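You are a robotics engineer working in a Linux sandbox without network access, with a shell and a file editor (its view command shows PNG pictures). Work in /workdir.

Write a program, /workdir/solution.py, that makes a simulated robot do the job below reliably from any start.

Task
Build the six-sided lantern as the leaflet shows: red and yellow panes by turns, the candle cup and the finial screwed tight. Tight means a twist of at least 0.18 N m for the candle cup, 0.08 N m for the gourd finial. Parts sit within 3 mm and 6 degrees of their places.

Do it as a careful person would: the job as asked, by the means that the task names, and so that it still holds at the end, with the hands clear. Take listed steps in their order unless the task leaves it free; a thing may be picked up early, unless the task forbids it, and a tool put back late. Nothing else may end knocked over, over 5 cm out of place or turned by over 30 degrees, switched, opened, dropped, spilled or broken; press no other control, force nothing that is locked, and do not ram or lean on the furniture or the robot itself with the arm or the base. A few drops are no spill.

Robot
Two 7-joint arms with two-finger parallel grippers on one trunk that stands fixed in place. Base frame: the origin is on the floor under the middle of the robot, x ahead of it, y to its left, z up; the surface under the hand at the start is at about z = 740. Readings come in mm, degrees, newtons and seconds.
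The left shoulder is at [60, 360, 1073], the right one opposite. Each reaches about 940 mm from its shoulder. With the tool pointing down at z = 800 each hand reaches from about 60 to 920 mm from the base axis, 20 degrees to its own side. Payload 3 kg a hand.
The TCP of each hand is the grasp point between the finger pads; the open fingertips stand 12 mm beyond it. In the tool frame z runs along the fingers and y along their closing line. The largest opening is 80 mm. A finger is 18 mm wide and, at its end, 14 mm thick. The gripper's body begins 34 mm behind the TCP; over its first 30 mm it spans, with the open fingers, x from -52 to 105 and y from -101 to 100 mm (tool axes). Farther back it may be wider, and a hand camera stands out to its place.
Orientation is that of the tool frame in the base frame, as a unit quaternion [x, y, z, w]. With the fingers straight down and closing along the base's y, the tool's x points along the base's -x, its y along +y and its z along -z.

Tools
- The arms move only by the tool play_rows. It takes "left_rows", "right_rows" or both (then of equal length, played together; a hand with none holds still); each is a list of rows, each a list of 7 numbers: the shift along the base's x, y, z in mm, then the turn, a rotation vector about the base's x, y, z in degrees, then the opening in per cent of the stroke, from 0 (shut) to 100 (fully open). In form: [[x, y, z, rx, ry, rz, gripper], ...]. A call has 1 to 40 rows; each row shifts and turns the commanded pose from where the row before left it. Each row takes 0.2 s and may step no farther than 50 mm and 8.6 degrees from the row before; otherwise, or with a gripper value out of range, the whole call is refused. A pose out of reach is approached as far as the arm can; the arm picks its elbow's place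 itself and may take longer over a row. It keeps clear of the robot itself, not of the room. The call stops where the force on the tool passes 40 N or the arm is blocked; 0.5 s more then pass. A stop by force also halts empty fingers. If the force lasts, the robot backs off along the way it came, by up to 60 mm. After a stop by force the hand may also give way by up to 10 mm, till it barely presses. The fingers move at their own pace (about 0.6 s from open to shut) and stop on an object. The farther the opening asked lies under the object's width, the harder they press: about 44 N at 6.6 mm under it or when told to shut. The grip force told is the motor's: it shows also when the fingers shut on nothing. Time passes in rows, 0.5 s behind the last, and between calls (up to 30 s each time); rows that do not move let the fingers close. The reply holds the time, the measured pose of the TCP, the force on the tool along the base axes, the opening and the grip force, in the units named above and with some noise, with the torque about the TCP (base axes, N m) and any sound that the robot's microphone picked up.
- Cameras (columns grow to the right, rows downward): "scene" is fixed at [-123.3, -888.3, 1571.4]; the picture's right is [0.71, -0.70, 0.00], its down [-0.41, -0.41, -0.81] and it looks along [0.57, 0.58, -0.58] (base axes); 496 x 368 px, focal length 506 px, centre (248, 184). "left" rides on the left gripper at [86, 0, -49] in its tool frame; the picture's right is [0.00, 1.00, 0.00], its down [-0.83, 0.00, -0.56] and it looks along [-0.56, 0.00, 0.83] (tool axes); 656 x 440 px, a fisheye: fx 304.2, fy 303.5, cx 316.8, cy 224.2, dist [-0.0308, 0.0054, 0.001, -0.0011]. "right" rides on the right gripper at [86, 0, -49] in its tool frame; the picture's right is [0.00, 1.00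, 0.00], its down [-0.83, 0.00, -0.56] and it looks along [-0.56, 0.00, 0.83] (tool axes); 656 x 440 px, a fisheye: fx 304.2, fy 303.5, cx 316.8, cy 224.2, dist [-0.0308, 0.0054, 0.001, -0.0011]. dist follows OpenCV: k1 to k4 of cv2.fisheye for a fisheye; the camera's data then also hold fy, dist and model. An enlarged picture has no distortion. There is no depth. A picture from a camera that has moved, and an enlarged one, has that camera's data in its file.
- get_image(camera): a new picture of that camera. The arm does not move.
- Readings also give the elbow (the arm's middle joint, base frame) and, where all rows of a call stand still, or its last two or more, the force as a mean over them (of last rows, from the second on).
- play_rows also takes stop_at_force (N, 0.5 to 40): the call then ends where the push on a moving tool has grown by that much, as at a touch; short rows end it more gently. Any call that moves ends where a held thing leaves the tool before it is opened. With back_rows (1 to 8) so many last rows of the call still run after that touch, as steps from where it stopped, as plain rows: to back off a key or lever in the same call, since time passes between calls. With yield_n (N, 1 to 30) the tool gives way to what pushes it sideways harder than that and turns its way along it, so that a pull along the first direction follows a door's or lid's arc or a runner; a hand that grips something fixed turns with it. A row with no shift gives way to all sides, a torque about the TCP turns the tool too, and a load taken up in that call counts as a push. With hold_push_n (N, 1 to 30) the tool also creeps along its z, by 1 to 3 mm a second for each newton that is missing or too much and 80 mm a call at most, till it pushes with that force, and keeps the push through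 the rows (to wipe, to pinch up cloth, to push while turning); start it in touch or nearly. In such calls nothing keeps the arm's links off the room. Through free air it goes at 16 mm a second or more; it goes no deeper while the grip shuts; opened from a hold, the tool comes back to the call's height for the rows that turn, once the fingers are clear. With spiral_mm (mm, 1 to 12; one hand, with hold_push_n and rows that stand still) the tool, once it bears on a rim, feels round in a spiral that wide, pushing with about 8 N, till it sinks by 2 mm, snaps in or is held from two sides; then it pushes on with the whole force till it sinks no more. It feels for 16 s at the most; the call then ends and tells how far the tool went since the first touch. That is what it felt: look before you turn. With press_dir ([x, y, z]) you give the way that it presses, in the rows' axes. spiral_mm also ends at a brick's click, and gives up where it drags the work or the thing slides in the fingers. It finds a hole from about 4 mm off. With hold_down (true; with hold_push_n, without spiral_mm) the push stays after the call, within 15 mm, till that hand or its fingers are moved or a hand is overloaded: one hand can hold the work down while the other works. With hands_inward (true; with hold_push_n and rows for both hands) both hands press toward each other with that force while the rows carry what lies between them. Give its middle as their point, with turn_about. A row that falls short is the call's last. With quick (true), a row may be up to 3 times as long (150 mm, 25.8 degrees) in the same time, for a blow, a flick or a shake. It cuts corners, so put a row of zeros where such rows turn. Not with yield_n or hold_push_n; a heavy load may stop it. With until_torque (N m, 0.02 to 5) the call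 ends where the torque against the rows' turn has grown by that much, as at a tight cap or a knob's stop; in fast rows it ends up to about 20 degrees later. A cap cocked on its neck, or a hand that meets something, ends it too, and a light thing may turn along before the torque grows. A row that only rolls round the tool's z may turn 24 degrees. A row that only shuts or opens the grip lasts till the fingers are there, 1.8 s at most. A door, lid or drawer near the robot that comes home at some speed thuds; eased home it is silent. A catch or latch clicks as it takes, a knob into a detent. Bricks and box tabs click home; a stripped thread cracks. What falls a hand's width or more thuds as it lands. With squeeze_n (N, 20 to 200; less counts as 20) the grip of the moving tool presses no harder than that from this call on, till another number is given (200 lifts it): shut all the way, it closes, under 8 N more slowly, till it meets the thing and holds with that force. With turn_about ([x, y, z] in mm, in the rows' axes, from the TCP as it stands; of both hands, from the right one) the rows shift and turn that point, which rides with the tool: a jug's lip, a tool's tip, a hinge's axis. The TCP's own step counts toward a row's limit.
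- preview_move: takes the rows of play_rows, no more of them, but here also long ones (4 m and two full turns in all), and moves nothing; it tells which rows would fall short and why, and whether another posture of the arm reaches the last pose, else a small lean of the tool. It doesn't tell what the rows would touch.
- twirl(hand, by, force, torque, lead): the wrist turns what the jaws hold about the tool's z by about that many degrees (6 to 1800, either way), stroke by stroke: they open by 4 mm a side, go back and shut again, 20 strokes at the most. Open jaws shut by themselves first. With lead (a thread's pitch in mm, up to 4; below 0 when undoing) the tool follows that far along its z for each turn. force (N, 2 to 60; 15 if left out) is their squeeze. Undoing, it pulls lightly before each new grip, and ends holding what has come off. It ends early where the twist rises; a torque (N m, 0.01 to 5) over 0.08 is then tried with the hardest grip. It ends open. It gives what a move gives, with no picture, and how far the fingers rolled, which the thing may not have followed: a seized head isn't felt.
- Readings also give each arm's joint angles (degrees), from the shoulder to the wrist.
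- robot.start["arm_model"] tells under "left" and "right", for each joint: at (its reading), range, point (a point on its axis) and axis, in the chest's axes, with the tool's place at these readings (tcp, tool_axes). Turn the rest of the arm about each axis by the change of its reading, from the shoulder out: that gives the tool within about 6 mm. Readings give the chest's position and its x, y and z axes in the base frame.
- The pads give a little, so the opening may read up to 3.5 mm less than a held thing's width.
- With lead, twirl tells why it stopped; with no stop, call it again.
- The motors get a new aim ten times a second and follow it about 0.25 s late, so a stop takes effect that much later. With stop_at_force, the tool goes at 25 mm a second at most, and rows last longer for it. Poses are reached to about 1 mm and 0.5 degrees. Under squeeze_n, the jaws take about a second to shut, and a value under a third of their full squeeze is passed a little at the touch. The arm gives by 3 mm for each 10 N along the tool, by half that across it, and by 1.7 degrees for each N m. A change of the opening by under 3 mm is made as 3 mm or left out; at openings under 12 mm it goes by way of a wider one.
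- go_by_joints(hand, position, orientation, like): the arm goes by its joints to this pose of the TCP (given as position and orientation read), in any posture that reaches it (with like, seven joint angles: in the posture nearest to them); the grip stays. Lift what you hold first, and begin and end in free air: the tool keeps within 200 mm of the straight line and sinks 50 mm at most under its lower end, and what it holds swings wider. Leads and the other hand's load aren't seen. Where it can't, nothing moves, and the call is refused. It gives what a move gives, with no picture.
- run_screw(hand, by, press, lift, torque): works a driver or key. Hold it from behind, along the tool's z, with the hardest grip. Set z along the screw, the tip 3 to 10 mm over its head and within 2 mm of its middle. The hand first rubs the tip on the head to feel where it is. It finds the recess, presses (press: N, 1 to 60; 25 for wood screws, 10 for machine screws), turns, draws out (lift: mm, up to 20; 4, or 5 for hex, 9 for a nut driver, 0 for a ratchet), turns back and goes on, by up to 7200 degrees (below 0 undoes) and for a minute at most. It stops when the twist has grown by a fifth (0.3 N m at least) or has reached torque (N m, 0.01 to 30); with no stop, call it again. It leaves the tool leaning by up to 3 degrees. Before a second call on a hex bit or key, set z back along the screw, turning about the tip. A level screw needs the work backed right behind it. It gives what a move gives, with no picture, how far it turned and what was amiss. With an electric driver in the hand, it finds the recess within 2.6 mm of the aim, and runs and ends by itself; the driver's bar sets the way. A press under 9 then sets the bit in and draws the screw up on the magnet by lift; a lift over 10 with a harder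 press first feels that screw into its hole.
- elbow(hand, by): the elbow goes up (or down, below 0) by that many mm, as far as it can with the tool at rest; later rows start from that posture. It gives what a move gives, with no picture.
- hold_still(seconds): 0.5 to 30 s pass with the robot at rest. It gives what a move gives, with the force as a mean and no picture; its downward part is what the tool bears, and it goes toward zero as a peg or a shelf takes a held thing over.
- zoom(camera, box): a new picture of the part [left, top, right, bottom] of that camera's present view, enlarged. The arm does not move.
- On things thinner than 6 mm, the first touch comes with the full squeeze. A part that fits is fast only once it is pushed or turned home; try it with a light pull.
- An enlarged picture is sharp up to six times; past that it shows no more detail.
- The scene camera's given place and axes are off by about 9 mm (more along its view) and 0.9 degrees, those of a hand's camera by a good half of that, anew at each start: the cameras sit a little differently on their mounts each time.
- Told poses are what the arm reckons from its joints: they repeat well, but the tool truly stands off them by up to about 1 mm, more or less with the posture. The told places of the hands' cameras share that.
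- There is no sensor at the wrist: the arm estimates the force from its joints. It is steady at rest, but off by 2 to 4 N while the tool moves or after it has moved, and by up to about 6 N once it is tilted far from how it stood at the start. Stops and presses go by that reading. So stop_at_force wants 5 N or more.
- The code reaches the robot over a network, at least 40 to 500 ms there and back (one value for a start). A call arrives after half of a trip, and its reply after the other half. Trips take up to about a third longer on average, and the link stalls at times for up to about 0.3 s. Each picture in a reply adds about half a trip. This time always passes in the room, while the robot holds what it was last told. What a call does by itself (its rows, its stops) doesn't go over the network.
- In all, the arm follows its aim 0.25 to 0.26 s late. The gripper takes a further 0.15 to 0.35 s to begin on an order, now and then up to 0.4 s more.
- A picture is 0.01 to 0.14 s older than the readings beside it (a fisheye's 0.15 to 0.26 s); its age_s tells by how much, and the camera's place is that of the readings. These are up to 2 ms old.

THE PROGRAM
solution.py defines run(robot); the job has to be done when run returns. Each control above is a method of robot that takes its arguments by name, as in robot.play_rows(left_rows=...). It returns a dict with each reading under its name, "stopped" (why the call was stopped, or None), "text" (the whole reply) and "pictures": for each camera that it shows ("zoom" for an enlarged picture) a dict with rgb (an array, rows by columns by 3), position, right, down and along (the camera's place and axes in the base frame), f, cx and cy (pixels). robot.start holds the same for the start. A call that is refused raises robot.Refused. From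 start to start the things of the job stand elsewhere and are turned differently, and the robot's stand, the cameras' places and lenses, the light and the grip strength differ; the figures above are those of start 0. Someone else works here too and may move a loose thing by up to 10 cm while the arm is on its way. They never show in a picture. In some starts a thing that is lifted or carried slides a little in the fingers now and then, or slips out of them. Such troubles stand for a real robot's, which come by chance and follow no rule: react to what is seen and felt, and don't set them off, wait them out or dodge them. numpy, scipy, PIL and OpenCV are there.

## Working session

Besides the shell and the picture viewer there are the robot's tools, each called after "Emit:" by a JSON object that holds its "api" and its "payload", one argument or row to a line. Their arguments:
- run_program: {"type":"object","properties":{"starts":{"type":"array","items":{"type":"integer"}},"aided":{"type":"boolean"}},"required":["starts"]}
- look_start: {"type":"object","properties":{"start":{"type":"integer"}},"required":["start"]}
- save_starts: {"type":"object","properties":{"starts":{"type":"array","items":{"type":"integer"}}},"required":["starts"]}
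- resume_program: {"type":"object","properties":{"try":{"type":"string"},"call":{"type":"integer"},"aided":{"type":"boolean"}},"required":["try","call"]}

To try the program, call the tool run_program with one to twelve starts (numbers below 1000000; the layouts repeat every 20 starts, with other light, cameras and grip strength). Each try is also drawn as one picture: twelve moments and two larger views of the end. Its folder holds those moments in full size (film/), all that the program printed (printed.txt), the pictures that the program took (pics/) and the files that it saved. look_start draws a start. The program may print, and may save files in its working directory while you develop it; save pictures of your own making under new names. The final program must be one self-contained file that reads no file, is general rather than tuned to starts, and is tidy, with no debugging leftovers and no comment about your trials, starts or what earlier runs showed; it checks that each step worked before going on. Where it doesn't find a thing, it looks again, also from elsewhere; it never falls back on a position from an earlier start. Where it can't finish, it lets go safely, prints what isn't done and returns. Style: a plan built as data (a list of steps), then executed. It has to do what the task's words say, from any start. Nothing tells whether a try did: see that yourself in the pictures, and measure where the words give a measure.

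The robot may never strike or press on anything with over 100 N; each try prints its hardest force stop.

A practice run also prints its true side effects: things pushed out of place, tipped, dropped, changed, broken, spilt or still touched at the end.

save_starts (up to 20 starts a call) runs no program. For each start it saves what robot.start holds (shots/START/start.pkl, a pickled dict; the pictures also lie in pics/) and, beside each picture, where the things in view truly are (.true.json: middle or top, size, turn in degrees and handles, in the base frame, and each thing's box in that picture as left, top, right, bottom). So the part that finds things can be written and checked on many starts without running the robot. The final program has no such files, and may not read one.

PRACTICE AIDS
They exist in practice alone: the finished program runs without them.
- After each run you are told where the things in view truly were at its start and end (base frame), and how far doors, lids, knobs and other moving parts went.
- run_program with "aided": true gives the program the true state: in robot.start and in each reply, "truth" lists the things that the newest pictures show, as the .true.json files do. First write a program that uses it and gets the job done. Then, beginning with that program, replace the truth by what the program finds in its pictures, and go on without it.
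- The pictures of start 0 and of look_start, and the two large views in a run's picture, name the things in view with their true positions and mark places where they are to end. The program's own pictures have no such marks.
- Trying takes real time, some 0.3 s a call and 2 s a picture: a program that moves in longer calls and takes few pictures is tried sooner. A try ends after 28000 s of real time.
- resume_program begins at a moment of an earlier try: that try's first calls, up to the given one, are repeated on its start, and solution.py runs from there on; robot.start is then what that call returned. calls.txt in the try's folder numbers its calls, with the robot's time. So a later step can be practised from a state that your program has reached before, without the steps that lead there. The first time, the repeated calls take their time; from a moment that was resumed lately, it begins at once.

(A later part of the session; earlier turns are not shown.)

```bash
cd /workdir && cat src/e_search.py src/f_arm.py
```

```text
# ------------------------------------------------------------------ finding things

def share_from_above(views, tints, height):
    """For each cell, the share of the views that show one of the tints there."""
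    shown, seen = from_above(views, [view.tinted(*tints) for view in views], height)
    return shown.sum(0) / np.maximum(seen.sum(0), 1)


def peaks(score, spacing, count):
    """The best cells of a map that lie at least this far apart."""
    cells = np.argwhere((score == ndimage.maximum_filter(score, int(2 * spacing / CELL) + 1)) & (score > 0))
    return [tuple(cell) for cell in cells[np.argsort(-score[tuple(cells.T)])[:count]]]


def match_blocks(terms, yaws, spacing, count):
    """The best poses on the table, with their scores, for a sum of map means over rectangles that turn with it."""
    reach = np.hypot(*np.abs([block for _, block, _ in terms]).reshape(-1, 2, 2).max((0, 2)))
    line = np.arange(-int(reach / CELL), int(reach / CELL) + 1) * CELL
    offsets = np.dstack(np.meshgrid(line, line, indexing="ij"))
    scores = []
    for yaw in yaws:
        x, y = np.moveaxis(offsets @ turn(z=yaw)[:2, :2], 2, 0)
        score = 0
        for layer, (x0, x1, y0, y1), weight in terms:
            kernel = ((x >= x0) & (x <= x1) & (y >= y0) & (y <= y1)).astype(np.float32)
            score += weight * cv2.filter2D(layer.astype(np.float32), -1, kernel / kernel.sum(),
                                           borderType=cv2.BORDER_CONSTANT)
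        scores.append(score)
    best, which = np.max(scores, 0), np.argmax(scores, 0)
    return [(best[cell], shift(*GRID[cell]) @ turn(z=yaws[which[cell]])) for cell in peaks(best, spacing, count)]


def find_leaflets(views, world):
    """The leaflets' poses, by the long straight foot of their printed sides, which face the robot."""
    bare = bare_felt(views) & world.table
    paper = share_from_above(views, ("cream", "grey"), 0) * (world.table & ~bare)
    terms = [(paper, (-205, 205, -94, -30), 1.0), (bare, (-205, 205, -94, -80), -2.0),
             (bare, (-205, 205, -115, -99), 0.7), (bare, (-235, -215, -94, -30), 0.25),
             (bare, (215, 235, -94, -30), 0.25)]
    return [pose for score, pose in match_blocks(terms, np.arange(-126, -53, 3.0), 300, 2) if score > 0.95]


def find_holder(views, world):
    """Fits the holder by its footprint and its edges: at first with those of its panes, later near where it was."""
    holder, bare = world.the(HOLDER), bare_felt(views) & world.table
    wood = share_from_above(views, ("beech", "red", "rosewood"), 15) * (world.table & ~bare)
    terms = [(wood, (-100, 100, -48, 48), 1.0), (bare, (-100, 100, -48, 48), -3.0),
             (bare, (-100, 100, -68, -53), 0.3), (bare, (-100, 100, 53, 68), 0.3),
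             (bare, (-118, -105, -48, 48), 0.2), (bare, (105, 118, -48, 48), 0.2)]
    poses = [pose @ turn(z=side) for _, pose in match_blocks(terms, np.arange(-180, 0, 5.0), 100, 3) for side in (0, 180)]
    if holder.last_pose is None:
        shape = HOLDER.shape + joined(RED.shape.moved(slot @ leaning(6)) for slot in HOLDER_SLOTS)
    else:
        shape = world.assembly(holder)
        poses = [pose for pose in poses + [holder.last_pose] if norm(difference(pose, holder.last_pose)) < 160]
    fits = [fit_pose(shape, views, pose, (6, 6, 0, 0, 0, 2.5), count=200) for pose in poses]
    return max(fits, key=lambda fit: fit.support, default=Fit(np.zeros(6), 0.0, 0))


def redness(pane, views, world):
    """From 1, where all that shows of a pane's window is red, to -1, where it is yellow."""
    window = apply(pane.pose @ leaning(6), [(x, 0, z) for x in np.linspace(-16, 16, 7) for z in np.linspace(30, 106, 14)])
    others = joined(thing.kind.shape.moved(thing.pose @ leaning(6 * thing.stowed)) for thing in world.standing(pane))
    votes = []
    for view in views:
        to_camera, pixels = inverse(view.camera), view.pixels(window)
        shows = view.inside(pixels) & ~hidden(apply(to_camera, window), (others + view.hand()).moved(to_camera))
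        colour = view.tinted("red").astype(np.float32) - view.tinted("brass")
        votes += list(sample(colour, pixels[None])[0, shows])
    return float(np.sum(votes) / (np.abs(votes).sum() + 3))


def disguises(kind):
    """All the tints that a kind can show, in its trim or under glare."""
    extra = {"rosewood": ("cream", "red"), "beech": ("cream", "brass"), "brass": ("cream",)}
    return (*kind.tints, *extra.get(kind.tints[0], ()), *(("rosewood", "cream") if kind in PANES else ()))


def evidence(view, kind, world, others=0.0):
    """1 where the picture has the kind's colour and no known thing accounts for that, -1 on the felt.

    Other colours that nothing accounts for count as much as asked; all counts less beyond the felt's rim.
    """
    likely, strange = view.tinted(*kind.tints), view.open_pixels & ~view.tinted("felt")
    for thing in world.standing():
        free = ~view.silhouette(thing.hull, 3)
        likely &= free | view.tinted(*set(kind.tints) - set(disguises(thing.kind)))
        strange &= free
    on_table = view.silhouette(GRID[world.table & ~ndimage.binary_erosion(world.table)])
    worth = np.where(on_table, np.maximum(likely, others * strange), likely * (0.9 if "brass" in kind.tints else 0.2))
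    return (worth - view.tinted("felt")).astype(np.float32)


def likely_spots(kind, views, world, heights, count):
    """The points, best first, at which the views agree on a patch of the kind's colour and size."""
    images = [evidence(view, kind, world) for view in views]
    votes = []
    for height in heights:
        shown, seen = from_above(views, images, height)
        votes.append((shown.sum(0) + shown.min(0).clip(None, 0)) / np.maximum(seen.sum(0), 2))
    size = min(kind.radius, kind.bounds[1, 0] * 1.3) / CELL
    votes = ndimage.gaussian_filter(np.clip(votes, 0, None), (0, size * 0.45, size * 0.45))
    score = votes.max(0) - ndimage.gaussian_filter(votes.max(0), size * 1.5)
    score *= ndimage.binary_dilation(world.table, iterations=8) * (score > 0.06)
    return [GRID[cell] + UP * heights[votes[:, cell[0], cell[1]].argmax()] for cell in peaks(score, size * CELL, count)]


def around(point, radius):
    """Points on a ball."""
    return point + radius * unit(np.array(list(itertools.product((-1, -0.4, 0.4, 1), repeat=3))))


class Silhouettes:
    """What several views show of a kind around a point, to rate poses by."""

    def __init__(self, kind, point, views, world):
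        self.kind, self.views = kind, views
        ball = around(point, kind.radius * 1.15 + 8)
        self.images = [np.minimum(evidence(view, kind, world, 0.5), view.silhouette(ball))[::2, ::2].copy()
                       for view in views]
        self.masses = [image.clip(0).sum() for image in self.images]

    def overlap(self, pose):
        """How well the kind's outline at a pose matches them, up to 1."""
        points, total = apply(pose, self.kind.hull), 0.0
        for view, image, mass in zip(self.views, self.images, self.masses):
            corners = np.clip(view.pixels(points) / 2, -3000, 3000).astype(np.int32)
            mask = cv2.fillConvexPoly(np.zeros(image.shape, np.uint8), cv2.convexHull(corners), 1)
            area = cv2.countNonZero(mask)
            total += 2 * cv2.mean(image, mask)[0] * area / max(area + mass, 1)
        return total / len(self.views)


def resting(kind, pose):
    """The pose raised or lowered until the thing touches the table."""
    return shift(z=TABLE - apply(pose, kind.hull)[:, 2].min()) @ pose


def misalignment(kind, pose, other):
    """The angle between two poses, leaving out turns that make no difference to the kind."""
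    between = inverse(pose) @ other
    spin = wrap(bearing((aligning(between[:3, 2], UP) @ between)[:3, 0]), kind.symmetry) if kind.symmetry else 0
    return float(np.hypot(tilt(between), spin))


def distinct(kind, scored, count):
    """The first scored poses that are turned clearly otherwise than those before them."""
    kept = []
    for score, pose in scored:
        if len(kept) < count and all(misalignment(kind, pose, other) > 14 for _, other in kept):
            kept.append((score, pose))
    return kept


def refit(thing, pose, views, world, doubt, anyhow=False):
    """Fits a thing's edges from a pose on; unless it may be anyhow, it keeps its height and how it rests."""
    kind = thing.kind
    middle = shift(*kind.middle)
    rock = 2 * doubt if anyhow else 2.0 if tilt(pose) > 0.01 else 0.0
    spin = min(2 * doubt, 250 * doubt / kind.radius, 15) if kind.symmetry or rock else 0.0
    near = [other.body.shape.moved(other.pose).plain() for other in world.standing(thing, *world.riders(thing))
            if norm(other.middle - apply(pose, kind.middle)) < other.kind.radius + kind.radius + 90]
    fit = fit_pose(world.assembly(thing).moved(inverse(middle)), views, pose @ middle,
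                   (doubt, doubt, doubt if anyhow else 0.4, rock, rock, spin), joined(near) if near else None,
                   searches=2 if doubt < 5 else 3)
    fit.pose = fit.pose @ inverse(middle)
    return fit


def recognise(thing, point, views, world, anyhow=False):
    """Fits a missing thing near a point: standing or lying on the table or, from two views, perched anyhow."""
    kind = thing.kind
    shown = Silhouettes(kind, point, views, world)
    ray = unit(point - origin(views[0].camera))
    freedom = np.ones(6) if anyhow else np.array([1, 1, 0, 0, 0, 1])
    rests = [0] if kind in (BASE, ROOF) else [90] if kind in PANES else [0, 180] if kind is PAN else [0, 90, 90, 90, 180]

    def seed():
        lean, spin = RANDOM.uniform(0, [180, 360]) if anyhow else (RANDOM.choice(rests), 0)
        pose = turn(z=RANDOM.uniform(0, 360)) @ turn(x=lean) @ turn(z=spin) @ shift(*-kind.middle)
        height = point[2] if anyhow else apply(resting(kind, pose), kind.middle)[2]
        return shift(*(point + ray * (height - point[2]) / ray[2])) @ pose

    def jittered(pose, scale):
        step = RANDOM.standard_normal(6) * scale * np.repeat([2 + kind.radius / 10, 12], 3) * freedom
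        pose = nudged(pose @ shift(*kind.middle), step) @ shift(*-kind.middle)
        pose = max(pose, resting(kind, pose), key=lambda frame: frame[2, 3])
        return shown.overlap(pose), pose

    def score(pair):
        return pair[0]

    trials = sorted((jittered(seed(), 1.0) for _ in range(1200 if anyhow else 150)), key=score, reverse=True)
    climbers = distinct(kind, trials, 10 if anyhow else 5)
    for scale in np.geomspace(1.0, 0.15, 90 if anyhow else 30):
        climbers = [max(pair, jittered(pair[1], scale), key=score) for pair in climbers]
    fits = [refit(thing, pose, views, world, 3.0 if anyhow else 2.0, anyhow)
            for overlap, pose in climbers if overlap > max(map(score, climbers)) - 0.15]
    for fit in fits:
        fit.support *= np.clip(shown.overlap(fit.pose) / 0.7, 0, 1.3)
    return max(fits, key=lambda fit: fit.support)


# ------------------------------------------------------------------ arms

STILL = np.zeros(6)


class Arm:
    """One arm with its gripper and its camera."""

    def __init__(self, robot, side, readings, world):
        self.robot, self.side, self.readings, self.world = robot, side, readings, world
        self.sign = 1 if side == "left" else -1
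        self.shoulder = np.array(robot.start["chest position"]) + [60, 360 * self.sign, 0]
        self.mount, self.calibrated = LENS.copy(), False
        self.fisheye = View(robot.start["pictures"][side], self.pose, self.mount)
        self.felt = self.fisheye.felt_chroma()
        self.asked = self.opening

    def read(self, name):
        return self.readings[f"{self.side}_{name}"]

    @property
    def pose(self):
        frame = shift(*self.read("position"))
        frame[:3, :3] = Rotation.from_quat(self.read("orientation")).as_matrix()
        return frame

    @property
    def opening(self):
        return self.read("grip_width")

    @property
    def held(self):
        return next((thing for thing in self.world.things if thing.host is self), None)

    def load(self):
        """The shapes of what the hand carries, in the tool frame."""
        return [thing.kind.shape.moved(inverse(self.pose) @ thing.pose) for thing in self.world.riders(self)]

    def bulk(self):
        """The hand and its load as boxes in the tool frame."""
        load = [[shape.corners.min(0), shape.corners.max(0)] for shape in self.load()]
        return np.array([*hand_boxes(self.opening), *load])

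    def call(self, control, **arguments):
        try:
            reply = getattr(self.robot, control)(**arguments)
        except self.robot.Refused as refusal:
            raise Trouble(f"{control} was refused: {refusal}") from None
        self.readings.update({key: value for key, value in reply.items() if key.startswith(HANDS)})
        return reply

    # Reach

    def twist(self, tool):
        """The tool's yaw, counted so that the wrist can pass from any such value to any other."""
        middle = self.middle_yaw(origin(tool))
        return middle + wrap(tool_yaw(aligning(tool[:3, 2], -UP) @ tool) - middle)

    def middle_yaw(self, point):
        """The yaw at which the wrist is in the middle of its range."""
        return bearing(point - self.shoulder) - 45 * self.sign

    def slack(self, tool):
        """How far, roughly, a pose lies within the arm's reach and the wrist's range."""
        outward = unit((origin(tool) - self.shoulder) * [1, 1, 0])
        flange = origin(tool) - 207 * tool[:3, 2]
        wrist = flange - 88 * unit(outward - tool[:3, 2] * (outward @ tool[:3, 2]))
        stretch = norm(wrist - self.shoulder)
        return min(715 - stretch, stretch - 230, 2 * (148 - abs(self.twist(tool) - self.middle_yaw(origin(tool)))))

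    def between(self, start, goal, step, spin):
        """Poses on the straight way to the goal, the goal included."""
        yaws = [self.twist(tool) for tool in (start, goal)]
        leans = [difference(np.eye(4), inverse(tool_pose(origin(tool), yaw)) @ tool)[3:]
                 for tool, yaw in zip((start, goal), yaws)]
        way, swing = origin(goal) - origin(start), abs(yaws[1] - yaws[0]) + norm(leans[1] - leans[0])
        count = int(np.ceil(max(norm(way) / step, swing / spin, 1e-6)))
        return [tool_pose(origin(start) + way * share, yaws[0] + (yaws[1] - yaws[0]) * share)
                @ turn(*(leans[0] + (leans[1] - leans[0]) * share)) for share in np.arange(1, count + 1) / count]

    def steps(self, stations, step, spin):
        """The steps of the commanded pose through these stations, with a short rest at each."""
        poses = [self.pose]
        for station in stations:
            if norm(difference(poses[-1], station)) > 0.05:
                poses += self.between(poses[-1], station, step, spin) + [station]
        return [difference(a, b) for a, b in zip(poses, poses[1:])]

    def rows(self, steps):
        opening = float(np.clip(self.asked / 0.8, 0, 100))
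        return {f"{self.side}_rows": [[*map(float, np.round(step, 3)), opening] for step in steps]}

    def reaches(self, *stations):
        """Whether the arm can pass through these poses from where it is."""
        steps = [step for step in self.steps(stations, 300, 60) if norm(step) > 0.01]
        try:
            return "every row is in reach" in self.call("preview_move", **self.rows(steps or [STILL]))["text"]
        except Trouble:
            return False

    # Moving

    def play(self, steps, **options):
        """Plays steps of the commanded pose; returns why they were stopped, if they were."""
        for first in range(0, len(steps), 40):
            stopped = self.call("play_rows", **self.rows(steps[first:first + 40]), **options)["stopped"]
            self.mind_load(stopped)
            if stopped:
                return stopped
        return None

    def mind_load(self, stopped=None):
        """Notes if the load has left the fingers."""
        thing = self.held
        if thing and (self.opening < 1.5 or "left the tool" in (stopped or "")):
            thing.forget()
            raise Trouble(f"the {thing.kind.name} slipped out of the fingers")

    def go(self, *stations, step=32.0, **options):
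        """Moves through free air, makes up for what a push has left in the commanded pose, and checks the arrival."""
        for way in (stations, stations[-1:]):
            stopped = self.play(self.steps(way, step, 8.0) + [STILL], **options)
            miss = difference(self.pose, stations[-1])
            if stopped:
                break
            if norm(miss[:3]) < 3 and norm(miss[3:]) < 2.5:
                return
        raise Trouble(f"the {self.side} hand did not arrive: {stopped or 'out of reach'}")

    def feel(self, goal, force, step=2.5):
        """Moves slowly towards a pose; returns whether something stopped the hand."""
        return self.play(self.steps([goal], step, 3.0), stop_at_force=force) is not None

    def route(self, goal):
        """The stations of the way up, across and down that passes lowest over what is in the way."""
        points, boxes = self.world.obstacles(), self.bulk()
        for level in max(self.pose[2, 3], goal[2, 3]) + np.arange(0, 400, 12.0):
            up, over = (placed(tool, [*tool[:2, 3], level]) for tool in (self.pose, goal))
            if all(headroom(tool, boxes) > 10 and clearance(points, tool, boxes) > 11
                   for tool in [over, up] + self.between(up, over, 12, 6)):
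                return [up, over, goal]
        raise Trouble("there is no free way")

    def travel(self, goal):
        self.go(*self.route(goal))

    def rise(self, height, **options):
        self.go(shift(z=height) @ self.pose, step=12, **options)

    def steer(self, goal, point=(0, 0, 0), tolerance=0.35):
        """Corrects the pose until a point of the tool frame stands right under or over its goal."""
        for _ in range(7):
            miss = difference(self.pose @ shift(*point), goal @ shift(*point))
            turned = norm(miss[3:]) > 0.7
            if norm(miss[:2]) < tolerance and abs(miss[2]) < 0.8 and not turned:
                return
            self.play(self.steps([goal if turned else shift(*miss[:3]) @ self.pose], 10, 4))

    def roll(self, angle, speed, **options):
        """Turns the tool about the vertical at no more than that many degrees a row."""
        count = max(int(np.ceil(abs(angle) / speed)), 1)
        return self.play([np.r_[0, 0, 0, 0, 0, angle / count]] * count, **options)

    def mean_torque(self, **options):
        """The torque reading, averaged over small clockwise steps because it scatters anew after each move."""
        readings = []
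        for _ in range(10):
            self.roll(-1.6, 0.8, **options)
            readings.append(self.read("torque")[2])
        return float(np.mean(readings[2:]))

    def ease_off(self):
        """Takes back a downward push, which would drive the hand on once the fingers open."""
        for _ in range(3):
            push = min(self.read("wrist_force")[2], 15)
            if push > 3.5:
                self.play([np.r_[0, 0, 0.35 * push, 0, 0, 0]])

    def fingers(self, opening, **options):
        self.asked = opening
        self.play([STILL] * 2, **options)

    def park(self):
        self.travel(tool_pose((380, 520 * self.sign, 1120), 0))

    # Looking

    def look_at(self, point, distance, yaw, pitch=0.0):
        """Turns the camera on a point, as nearly from this side and distance as reach and room allow."""
        points, boxes = self.world.obstacles(), self.bulk()
        choices = itertools.product((0, 40, 90, 150), range(-160, 181, 20), {pitch, 0, -18})
        for extra, swing, lean in sorted(choices, key=lambda c: c[0] / 2 + abs(c[1]) + 2 * abs(c[2] - pitch)):
            tool = viewpoint(point, distance + extra, yaw + swing, lean)
            if (self.slack(tool) > 12 and headroom(tool, boxes) > 75
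                    and all(clearance(points, shift(z=z) @ tool, boxes) > 22 for z in (0, 60))):
                return self.travel(tool)
        raise Trouble("there is no place to look from")

    def view(self, picture, with_load=True):
        """The view of a picture; its own axes tell the tool's turn more finely than the readings do."""
        axes = Rotation.from_matrix(np.c_[picture["right"], picture["down"], picture["along"]] @ LENS[:3, :3].T)
        tool = self.pose
        tool[:3, :3] = axes.as_matrix()
        return View(picture, tool, self.mount, finger_shapes(self.opening) + self.load() * with_load, self.felt)

    def wide_view(self):
        view = self.view(self.call("get_image", camera=self.side)["pictures"][self.side])
        self.felt = view.felt = view.felt_chroma()
        return view

    def close_view(self, points, margin=10.0, with_load=True):
        """An enlarged view that holds these points."""
        pixels = self.fisheye.project(apply(inverse(self.pose @ self.mount), points))
        low = np.clip(pixels.min(0) - margin, (40, 0), self.fisheye.size - 100)
        high = np.clip(pixels.max(0) + margin, low + 50, self.fisheye.size - (40, 0))
        reply = self.call("zoom", camera=self.side, box=[int(edge) for edge in (*low, *high)])
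        self.mind_load()
        return self.view(reply["pictures"]["zoom"], with_load)


def viewpoint(point, distance, yaw, pitch=0.0):
    """The tool pose whose camera looks straight at the point from that far."""
    return shift(*point) @ placed(tool_pose((0, 0, 0), yaw, pitch) @ LENS, 0) @ shift(z=-distance) @ inverse(LENS)
```

```bash
cd /workdir && cat src/g_lookout.py src/i_plan.py dev/layer.py
```

```text
# ------------------------------------------------------------------ looking

SURVEY = [(720, -400), (700, -60), (450, 140), (450, -170), (450, -480)]


class Lookout:
    """Keeps the picture of the world true with the camera of the arm in use."""

    def __init__(self, robot):
        readings = dict(robot.start)
        self.world = World()
        self.arms = [Arm(robot, side, readings, self.world) for side in ("right", "left")]

    def use(self, arm):
        """Changes to an arm, with the other one out of its way."""
        if arm is not self.arm:
            self.arm.park()
            self.arm = arm
        if not arm.calibrated:
            self.calibrate()
        return arm

    def overview(self, offset=0.0):
        """Wide views of the whole table."""
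        views = []
        for x, y in SURVEY:
            tool = tool_pose((x - offset, y + offset, 1090), 0, 15)
            while self.arm.slack(tool) < 10:
                tool = shift(*unit((self.arm.shoulder - origin(tool)) * [1, 1, 0]) * 20) @ tool
            self.arm.travel(tool)
            views.append(self.arm.wide_view())
        return views

    def survey(self):
        """Finds everything on the table: the large things first, and the small ones with the calibrated camera."""
        world, arm = self.world, self.arm
        self.arms[1].park()
        views = self.overview(RANDOM.uniform(0, 40) if world.table.any() else 0.0)
        self.find_large_things(views)
        self.calibrate()
        for view in views:
            view.camera = view.tool @ arm.mount
        self.find_large_things(views)
        arm.wide_view()
        panes = sorted(world.all(*PANES), key=lambda pane: redness(pane, views, world))
        for pane, kind in zip(panes, [YELLOW] * 3 + [RED] * 3):
            pane.kind = kind
        for thing in world.all(PAN, CUP, FINIAL, CANDLE):
            if thing.pose is None and not self.seek(thing, views, thorough=False):
                self.search(thing)
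        world.map_clutter(views)

    def find_large_things(self, views):
        world = self.world
        world.things = [Thing(kind) for kind in (BASE, ROOF, HOLDER, PAN, CUP, FINIAL, CANDLE)]
        world.things += [Thing(RED, slot, world.the(HOLDER)) for slot in HOLDER_SLOTS]
        world.map_table(views)
        world.things += [Thing(LEAFLET, pose) for pose in find_leaflets(views, world)]
        if not self.seek(world.the(HOLDER), views):
            raise Trouble("the holder is not in sight")
        things, fits = world.all(BASE, ROOF), []
        for spot in likely_spots(BASE, views, world, (20,), 3):
            nearest = sorted(views, key=lambda view: norm(view.pixels(spot) - view.centre))[:2]
            fits.append([recognise(thing, spot, nearest, world) for thing in things])
        pairs = [(first[0], second[1]) for first, second in itertools.permutations(fits, 2)]
        pair = max(pairs, key=lambda pair: pair[0].support + pair[1].support, default=None)
        if pair is None or min(fit.support for fit in pair) < 0.2:
            raise Trouble("the base or the roof is not in sight")
        for thing, fit in zip(things, pair):
            thing.put(fit.pose)

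    def calibrate(self):
        """Finds how the camera sits on the hand by looking at the base from three sides."""
        arm, base = self.arm, self.world.the(BASE)
        for _ in range(2):
            pose, views = self.located(base).pose, []
            for twist, pitch in ((120, 0), (30, 22), (-60, 0)):
                arm.look_at(base.middle, 210, arm.middle_yaw(base.middle) + twist * arm.sign, pitch)
                views.append(arm.close_view(base.hull, 22))
                if pitch:
                    arm.wide_view()

            def place(state):
                return [inverse(view.camera @ nudged(np.eye(4), state[6:])) @ nudged(pose, state[:6]) for view in views]

            fits = [fit_state(self.world.assembly(base), views, place, [5, 5, 0, 0, 0, 2, 4, 4, 6, 0.7, 0.7, 0.7],
                              searches=4) for _ in range(3)]
            fit = max(fits, key=lambda fit: fit.support)
            if fit.support > 0.5:
                arm.mount, arm.calibrated = arm.mount @ nudged(np.eye(4), fit.state[6:]), True
                return base.put(nudged(pose, fit.state[:6]))
            base.forget()
        raise Trouble(f"the {arm.side} camera could not be calibrated")

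    def seek(self, thing, views, thorough=True):
        """Tries the spots where wide views suggest a missing thing; returns whether it was found."""
        world, kind = self.world, thing.kind
        if kind is HOLDER:
            fit = find_holder(views, world)
            return fit.support > 0.4 and self.found(thing, fit.pose)
        heights = (20,) if kind in (BASE, ROOF) else (4, 14, 28, 44) + (65, 90, 120, 150) * thorough
        for spot in likely_spots(kind, views, world, heights, 3 if thorough else 5):
            self.examine(spot, [other for other in world.things if other.pose is None and other.host is None
                                and other.kind.tints == kind.tints], thorough)
            if thing.pose is not None:
                return True
        return False

    def examine(self, spot, missing, thorough):
        """Looks closely at a spot, from two sides if thorough, and notes which of the missing things is there."""
        arm, views = self.arm, []
        radius = max(thing.kind.radius for thing in missing)
        yaw = np.clip(arm.twist(arm.pose), *(arm.middle_yaw(spot) + np.array([-100, 100])))
        for side in (0, -90 * np.sign(yaw - arm.middle_yaw(spot)))[:1 + thorough]:
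            arm.look_at(spot, 200 + radius / 2, yaw + side, 8)
            views.append(arm.close_view(around(spot, radius * 1.15 + 12)))
        fits = [(recognise(thing, spot, views, self.world), thing) for thing in missing]
        if thorough and max(fit.support for fit, _ in fits) < 0.8:
            fits += [(recognise(thing, spot, views, self.world, True), thing) for thing in missing if thing.kind is not BASE]
        fit, thing = max(fits, key=lambda pair: pair[0].support)
        if fit.support > (0.35 if thorough else 0.55):
            self.found(thing, fit.pose)

    @staticmethod
    def found(thing, pose):
        """Notes a thing's pose; of those that look alike it takes the one nearest to how the thing last stood."""
        if thing.kind is BASE and thing.last_pose is not None:
            pose = min((pose @ turn(z=spin) for spin in range(0, 360, 60)),
                       key=lambda frame: norm(difference(frame, thing.last_pose)[3:]))
        thing.put(pose)
        return True

    def fell_into_seat(self, thing):
        """Looks whether a lost part stands in its seat or in the holder, if it was last over one of them."""
        for seat in filter(None, [thing.goal, *self.world.holder_seats(thing)]):
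            host = self.world.the(seat.host)
            if host.pose is not None and norm((origin(host.pose @ seat.frame) - origin(thing.last_pose))[:2]) < 25:
                thing.put(host.pose @ shift(z=seat.thread) @ seat.frame, host, seat)
                with contextlib.suppress(Trouble):
                    self.confirm(thing, seat.thread, proof=0.55)
                return thing.pose is not None
        return False

    def search(self, thing):
        """Looks for a thing around the place where it last was, and then all over the table."""
        arm = self.arm
        thing.forget()
        if thing.last_pose is not None:
            if self.fell_into_seat(thing):
                return
            point, views = np.r_[apply(thing.last_pose, thing.kind.middle)[:2], TABLE + 20], []
            yaws = arm.middle_yaw(point) + np.array([-110, 0, 110])
            for yaw in sorted(yaws, reverse=bool(arm.twist(arm.pose) > yaws[1])):
                arm.look_at(point, 300, yaw, 5)
                views.append(arm.wide_view())
            if self.seek(thing, views):
                return
        if not self.seek(thing, self.overview(RANDOM.uniform(0, 40))):
            raise Trouble(f"the {thing.kind.name} is nowhere to be seen")

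    def located(self, thing):
        """The thing, after a search for it, or for what it sits on, if its place is not known."""
        if thing.pose is None:
            self.search(thing.root)
        return thing

    def track(self, thing, views):
        """Corrects a thing's place if the views show it near there; returns whether they do."""
        level = resting(thing.kind, thing.pose)
        pose = level if norm(level - thing.pose) < 2 else thing.pose
        for doubt in (2.0, 7.0, 12.0):
            fit = refit(thing, pose, views, self.world, doubt)
            if fit.support > 0.45:
                thing.correct(fit.pose)
                return True
        return False

    def check(self, thing):
        """Looks from here whether a thing is still at its place; if not, it is searched for."""
        if not self.track(thing, [self.arm.close_view(thing.hull, 22)]):
            self.search(thing.root)

    def measure_grip(self):
        """Finds how the held part sits in the fingers, where it may have slid or swung; returns whether it could."""
        arm, part = self.arm, self.arm.held
        view, shape = arm.close_view(part.hull, 30, with_load=False), part.kind.shape.moved(part.local)
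        options = dict(axes=view.tool, balanced=part.kind in PANES)
        near = fit_pose(shape, [view], view.tool, (1.2, 0.4, 1.2, 0.7, 1.5, 0.7), **options)
        far = [fit_pose(shape, [view], view.tool, (4, 0.5, 5, 1, spin, 1), searches=3, **options) for spin in (4, 8, 14)]
        fit = max([near] + far, key=lambda other: other.support + 0.05 * (other is near))
        if fit.support > 0.35:
            part.local = inverse(view.tool) @ fit.pose @ part.local
        return fit.support > 0.35

    def confirm(self, part, raised=0.0, proof=0.4):
        """Returns a part's pose if it stands at its seat, or as far over it as a loose thread leaves it.

        If the first view leaves a doubt, a second one from another side is added.
        """
        arm, host, seat, views = self.arm, part.host, part.seat, []
        yaw = arm.twist(arm.pose)
        if part.kind in PANES:
            yaw += np.sign(wrap(bearing(host.middle - part.middle) - yaw)) * 50
        for side in (0, 90 if yaw < arm.middle_yaw(part.middle) else -90):
            arm.look_at(part.middle, 150 + part.kind.radius / 2 + abs(side) / 2, yaw + side)
            views.append(arm.close_view(np.vstack([part.hull, host.hull]), 15))
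            self.track(host, views)
            goal = shift(z=raised) @ host.pose @ seat.frame
            fit = refit(part, goal, views, self.world, 1.0, anyhow=True)
            if side and fit.support < 0.6:
                fit = max(fit, refit(part, goal, views, self.world, 6.0, anyhow=True), key=lambda other: other.support)
            if (fit.support > proof and fit.marks > 50 and norm(origin(fit.pose) - origin(goal)) < 2.5
                    and misalignment(part.kind, fit.pose, goal) < 5 + PLAY * (part.stowed or part.kind is ROOF)):
                return fit.pose
        part.put(fit.pose)
        if fit.support < 0.6 or fit.marks < 100:
            part.forget()
        raise Trouble(f"the {part.kind.name} is not at its seat")


# ------------------------------------------------------------------ the plan

PAN_SEAT = Seat(PAN, BASE, shift(z=DECK), depth=14)
CUP_SEAT = Seat(CUP, BASE, shift(z=DECK + 2), depth=12, thread=5.8, pitch=1.5, twist=0.18)
CANDLE_SEAT = Seat(CANDLE, BASE, shift(z=DECK + 20), depth=16)
PANE_SEATS = [Seat(PANES[slot % 2], BASE, turn(z=60 * slot) @ shift(0, SLOT_RADIUS, DECK - TONGUE), TONGUE, aside=30)
              for slot in range(6)]
ROOF_SEAT = Seat(ROOF, BASE, shift(z=128), depth=9, aside=150)
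FINIAL_SEAT = Seat(FINIAL, ROOF, shift(z=52), depth=12, thread=6, pitch=1.0, twist=0.08)

PLAN = [
    ("find the parts", Builder.survey),
    ("lay the drip pan over the stud", Builder.mount, PAN_SEAT),
    ("set the candle cup on the stud", Builder.mount, CUP_SEAT),
    ("screw the candle cup tight", Builder.screw, CUP_SEAT),
    ("bring the base within reach of the panes", Builder.bring_near),
    ("stand the candle in the cup", Builder.mount, CANDLE_SEAT),
    *[(f"stand red pane {count} in its slot", Builder.mount, seat) for count, seat in enumerate(PANE_SEATS[0::2], 1)],
    *[(f"stand yellow pane {count} in its slot", Builder.mount, seat) for count, seat in enumerate(PANE_SEATS[1::2], 1)],
    ("set the roof on the panes", Builder.mount, ROOF_SEAT),
    ("set the finial on the roof", Builder.mount, FINIAL_SEAT),
    ("screw the finial tight", Builder.screw, FINIAL_SEAT),
    ("square the roof", Builder.square, ROOF_SEAT),
    ("take the hands away", Builder.withdraw),
]
ATTEMPTS = 6


def carry_out(builder, name, action, *arguments):
    """Does one step, again after each trouble of whatever sort; returns whether it is done."""
    for attempt in range(ATTEMPTS):
        try:
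            if attempt:
                builder.recover(anew=attempt % 2 == 0)
            action(builder, *arguments)
            return True
        except Exception as trouble:
            print(f"{name}: {trouble}")
    return False


def run(robot):
    builder = Builder(robot)
    for index, step in enumerate(PLAN):
        if not carry_out(builder, *step):
            carry_out(builder, *PLAN[-1])
            print("Not done: " + "; ".join(name for name, *_ in PLAN[index:-1]))
            return
    print("The lantern is built.")


# ================= development layer
import time as _time, pickle as _pickle, traceback as _tb
np.set_printoptions(precision=1, suppress=True, linewidth=200)
_D = dict(t=0, n=0, truth=[], fits=[], depth=0, log=None, job=None, pic=0)
def _log(*a):
    if _D['log'] is None: _D['log'] = open('log.txt', 'w')
    print('%4d %6.1f' % (_D['n'], _D['t']), ' ' * _D['depth'], *a, file=_D['log']); _D['log'].flush()
def _ps(p): return 'None' if p is None else '%s tilt %.1f yaw %.1f' % (origin(p), tilt(p), bearing(p[:3, 0]))
def _truth(thing):
    key = {'red pane': 'red', 'yellow pane': 'yellow', 'candle': 'battery'}.get(thing.kind.name, thing.kind.name)
    c = [t for t in _D['truth'] if key in t['name']]
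    if not c or thing.pose is None: return ''
    m = apply(thing.pose, thing.kind.middle); t = min(c, key=lambda t: norm(m - t['centre']))
    return ' | err %s true %s tilt %s yaw %s' % (m - t['centre'], t['centre'], t.get('tilt'), t.get('yaw'))
_call = Arm.call
def _call2(self, control, **k):
    r = _call(self, control, **k); _D['n'] += 1; _D['t'] = r.get('t', _D['t'])
    if r.get('pictures') and 'truth' in r: _D['truth'] = r['truth']
    if control == 'play_rows':
        o = {a: b for a, b in k.items() if not a.endswith('_rows')}
        snd = [l for l in r['text'].split('\n') if 'sound' in l.lower() or 'heard' in l.lower()]
        if snd or not _D.get('quiet') and (r['stopped'] or o):
            _log('  play', len(k[self.side + '_rows']), o, '->', (r['stopped'] or '').replace('stopped in ','').replace('the force on the tool','force').replace(' hand): the','').replace(' hand):','')[:44], origin(self.pose), 'yaw %.0f' % self.twist(self.pose), 'F', self.read('wrist_force'), 'T', self.read('torque'), 'w', self.opening, *snd)
    if control == 'preview_move' and 'every row is in reach' not in r['text']: _log('  preview', r['text'][:200].replace('\n', ' '))
    return r
Arm.call = _call2
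_fit_state = fit_state
def fit_state(shape, views, place, *a, **k):
    f = _fit_state(shape, views, place, *a, **k); _D['fits'].append((f, shape, views, place)); return f
def _overlay(tag, item):
    f, shape, views, place = item; ims = []
    for v, F in zip(views, place(f.state)):
        img = (255 * (v.rgb[:, :, ::-1] / 255.) ** .7).astype('u1').copy()
        try:
            e, s = visible_marks(v, shape, F, v.hand(), 500, "grip" in tag); P = shape.corners[e[:, 0]] * (1 - s) + shape.corners[e[:, 1]] * s
            for u in np.rint(v.project(apply(F, P))).astype(int): img[u[1], u[0]] = (0, 255, 255)
        except Exception: pass
        ims.append(img)
    H = max(i.shape[0] for i in ims)
    cv2.imwrite('o%04d_%s.jpg' % (_D['n'], tag.replace(' ', '_')), np.hstack([np.pad(i, ((0, H - i.shape[0]), (0, 0), (0, 0))) for i in ims[:3]]))
def _wrap(cls, name, after=None, overlay=False):
    f = getattr(cls, name)
    def g(self, *a, **k):
        desc = ' '.join(x.kind.name if isinstance(x, (Thing, Seat)) else x.side if isinstance(x, Arm) else str(np.round(x)) if isinstance(x, np.ndarray) and x.ndim == 1 else '' for x in a)
        _log('>' + name, desc); _D['depth'] += 1; n0 = len(_D['fits']); c0 = _time.process_time(); r = None
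        try:
            r = f(self, *a, **k); return r
        except Trouble as e:
            if not hasattr(e, 'told'): _log('!!', name, e); e.told = 1
            raise
        except Exception as e:
            if not hasattr(e, 'told'): _log('!! CRASH', _tb.format_exc()); e.told = 1
            raise
        finally:
            fits = _D['fits'][n0:]
            if overlay and fits:
                own = [x for x in fits if x[2] is fits[0][2] or x[2][0] is fits[0][2][0]]
                best = own[-1] if name == 'confirm' else max(own, key=lambda x: x[0].support)
                _log('fits', ['%.2f' % x[0].support for x in own][:14], 'state', best[0].state); _overlay(name + '_' + desc[:12].strip('[ '), best)
            if after:
                try: after(self, r, *a)
                except Exception as e: _log('after?', repr(e))
            if _time.process_time() - c0 > 8 and (overlay or name.startswith('plan')): _log('cpu %.0f' % (_time.process_time() - c0))
            _D['depth'] -= 1
            if _D['depth'] == 0: del _D['fits'][:]
    setattr(cls, name, g)
def _show(self, r, thing, *a): _log('=', thing.kind.name, _ps(thing.pose), _truth(thing))
def _all(self, r, *a):
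    for t in self.world.things: _log('=', t.kind.name, _ps(t.pose), _truth(t))
    cv2.imwrite('map.png', (self.world.table * 80 + self.world.clutter * 120 + np.any([covered(t.hull) for t in self.world.standing()], 0) * 50).astype('u1')[::-1, ::-1])
def _grip(self, r):
    p = self.arm.held
    if p: _log('= in hand', origin(inverse(p.local)), difference(np.eye(4), p.local @ turn(y=180))[3:], 'pose', _ps(p.pose), _truth(p))
def _gr(self, g, *a):
    if g: _log('= grasp', g.arm.side, 'tool', origin(g.tool), 'z', g.tool[:3, 2].round(2).tolist(), 'yaw %.0f' % g.arm.twist(g.tool), 'in part', origin(g.frame), 'w', g.width, g.opening, 'merit %.0f' % g.merit)
for _n in ('mount', 'square', 'screw', 'bring_near', 'take', 'insert', 'set_down', 'recover', 'line_up', 'grip'): _wrap(Builder, _n)
_wrap(Builder, 'plan_grasp', _gr); _wrap(Builder, 'plan_resting')
_wrap(Lookout, 'survey', _all); _wrap(Lookout, 'search', _show); _wrap(Lookout, 'check', _show, True); _wrap(Lookout, 'confirm', _show, True)
_wrap(Lookout, 'measure_grip', _grip, True); _wrap(Lookout, 'calibrate', None, True); _wrap(Lookout, 'examine', None, True)
_mt = Arm.mean_torque
def _mt2(self, **k):
    _D['quiet'] = 1; r = _mt(self, **k); _D['quiet'] = 0; _log('mean torque %.2f' % r, origin(self.pose), 'yaw %.0f' % self.twist(self.pose)); return r
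Arm.mean_torque = _mt2
_recognise = recognise
def recognise(thing, point, views, world, anyhow=False):
    f = _recognise(thing, point, views, world, anyhow); _log('recognise', thing.kind.name, anyhow, '%.2f' % f.support, _ps(f.pose)); return f
PLAN = [(n, getattr(Builder, a.__name__), *r) for n, a, *r in PLAN]
def _save(builder, tag):
    w = builder.world; ix = lambda h: None if h is None else h.side if isinstance(h, Arm) else w.things.index(h)
    S = [x[2] for x in PLAN if len(x) > 2]
    st = dict(things=[(t.kind.name, t.local, ix(t.host), S.index(t.seat) if t.seat in S else None, t.last_pose) for t in w.things], maps=(w.table, w.clutter, w.seen),
              arms=[(a.mount, a.calibrated, a.felt, a.asked) for a in builder.arms], arm=builder.arm.side, n=_D['n'])
    _pickle.dump(st, open('state_%s.pkl' % tag, 'wb'))
def _restore(builder, path):
    st = _pickle.load(open(path, 'rb')); w = builder.world; S = [x[2] for x in PLAN if len(x) > 2]
    K = {k.name: k for k in (BASE, HOLDER, LEAFLET, ROOF, RED, YELLOW, PAN, CUP, CANDLE, FINIAL)}; A = {a.side: a for a in builder.arms}
    w.things = [Thing(K[t[0]], t[1]) for t in st['things']]
    for t, (_, _, h, s, l) in zip(w.things, st['things']):
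        t.host = None if h is None else A[h] if isinstance(h, str) else w.things[h]; t.seat = None if s is None else S[s]; t.last_pose = l
    w.table, w.clutter, w.seen = st['maps']
    for a, x in zip(builder.arms, st['arms']): a.mount, a.calibrated, a.felt, a.asked = x
    builder.arm = A[st['arm']]; _D['n'] = st['n']
_carry_out = carry_out
def carry_out(builder, name, action, *arguments):
    i = [s[0] for s in PLAN].index(name)
    if i < _FROM: return True
    if i == _FROM and _STATE: _restore(builder, _STATE)
    if i > _UNTIL: return True
    _log('#### step', i, name); _save(builder, '%02d' % i)
    try: return _carry_out(builder, name, action, *arguments)
    except Exception:
        _log(_tb.format_exc()); raise
_run = run
def run(robot):
    if _STATE:
        r = robot.hold_still(seconds=.5); robot.start.update({k: v for k, v in r.items() if k != 'pictures'})
        robot.start['pictures'] = {s: robot.get_image(camera=s)['pictures'][s] for s in HANDS}; robot.start.setdefault('chest position', [0, 0, 1073])
    _run(robot); _log('end cpu %.0f' % _time.process_time())
```

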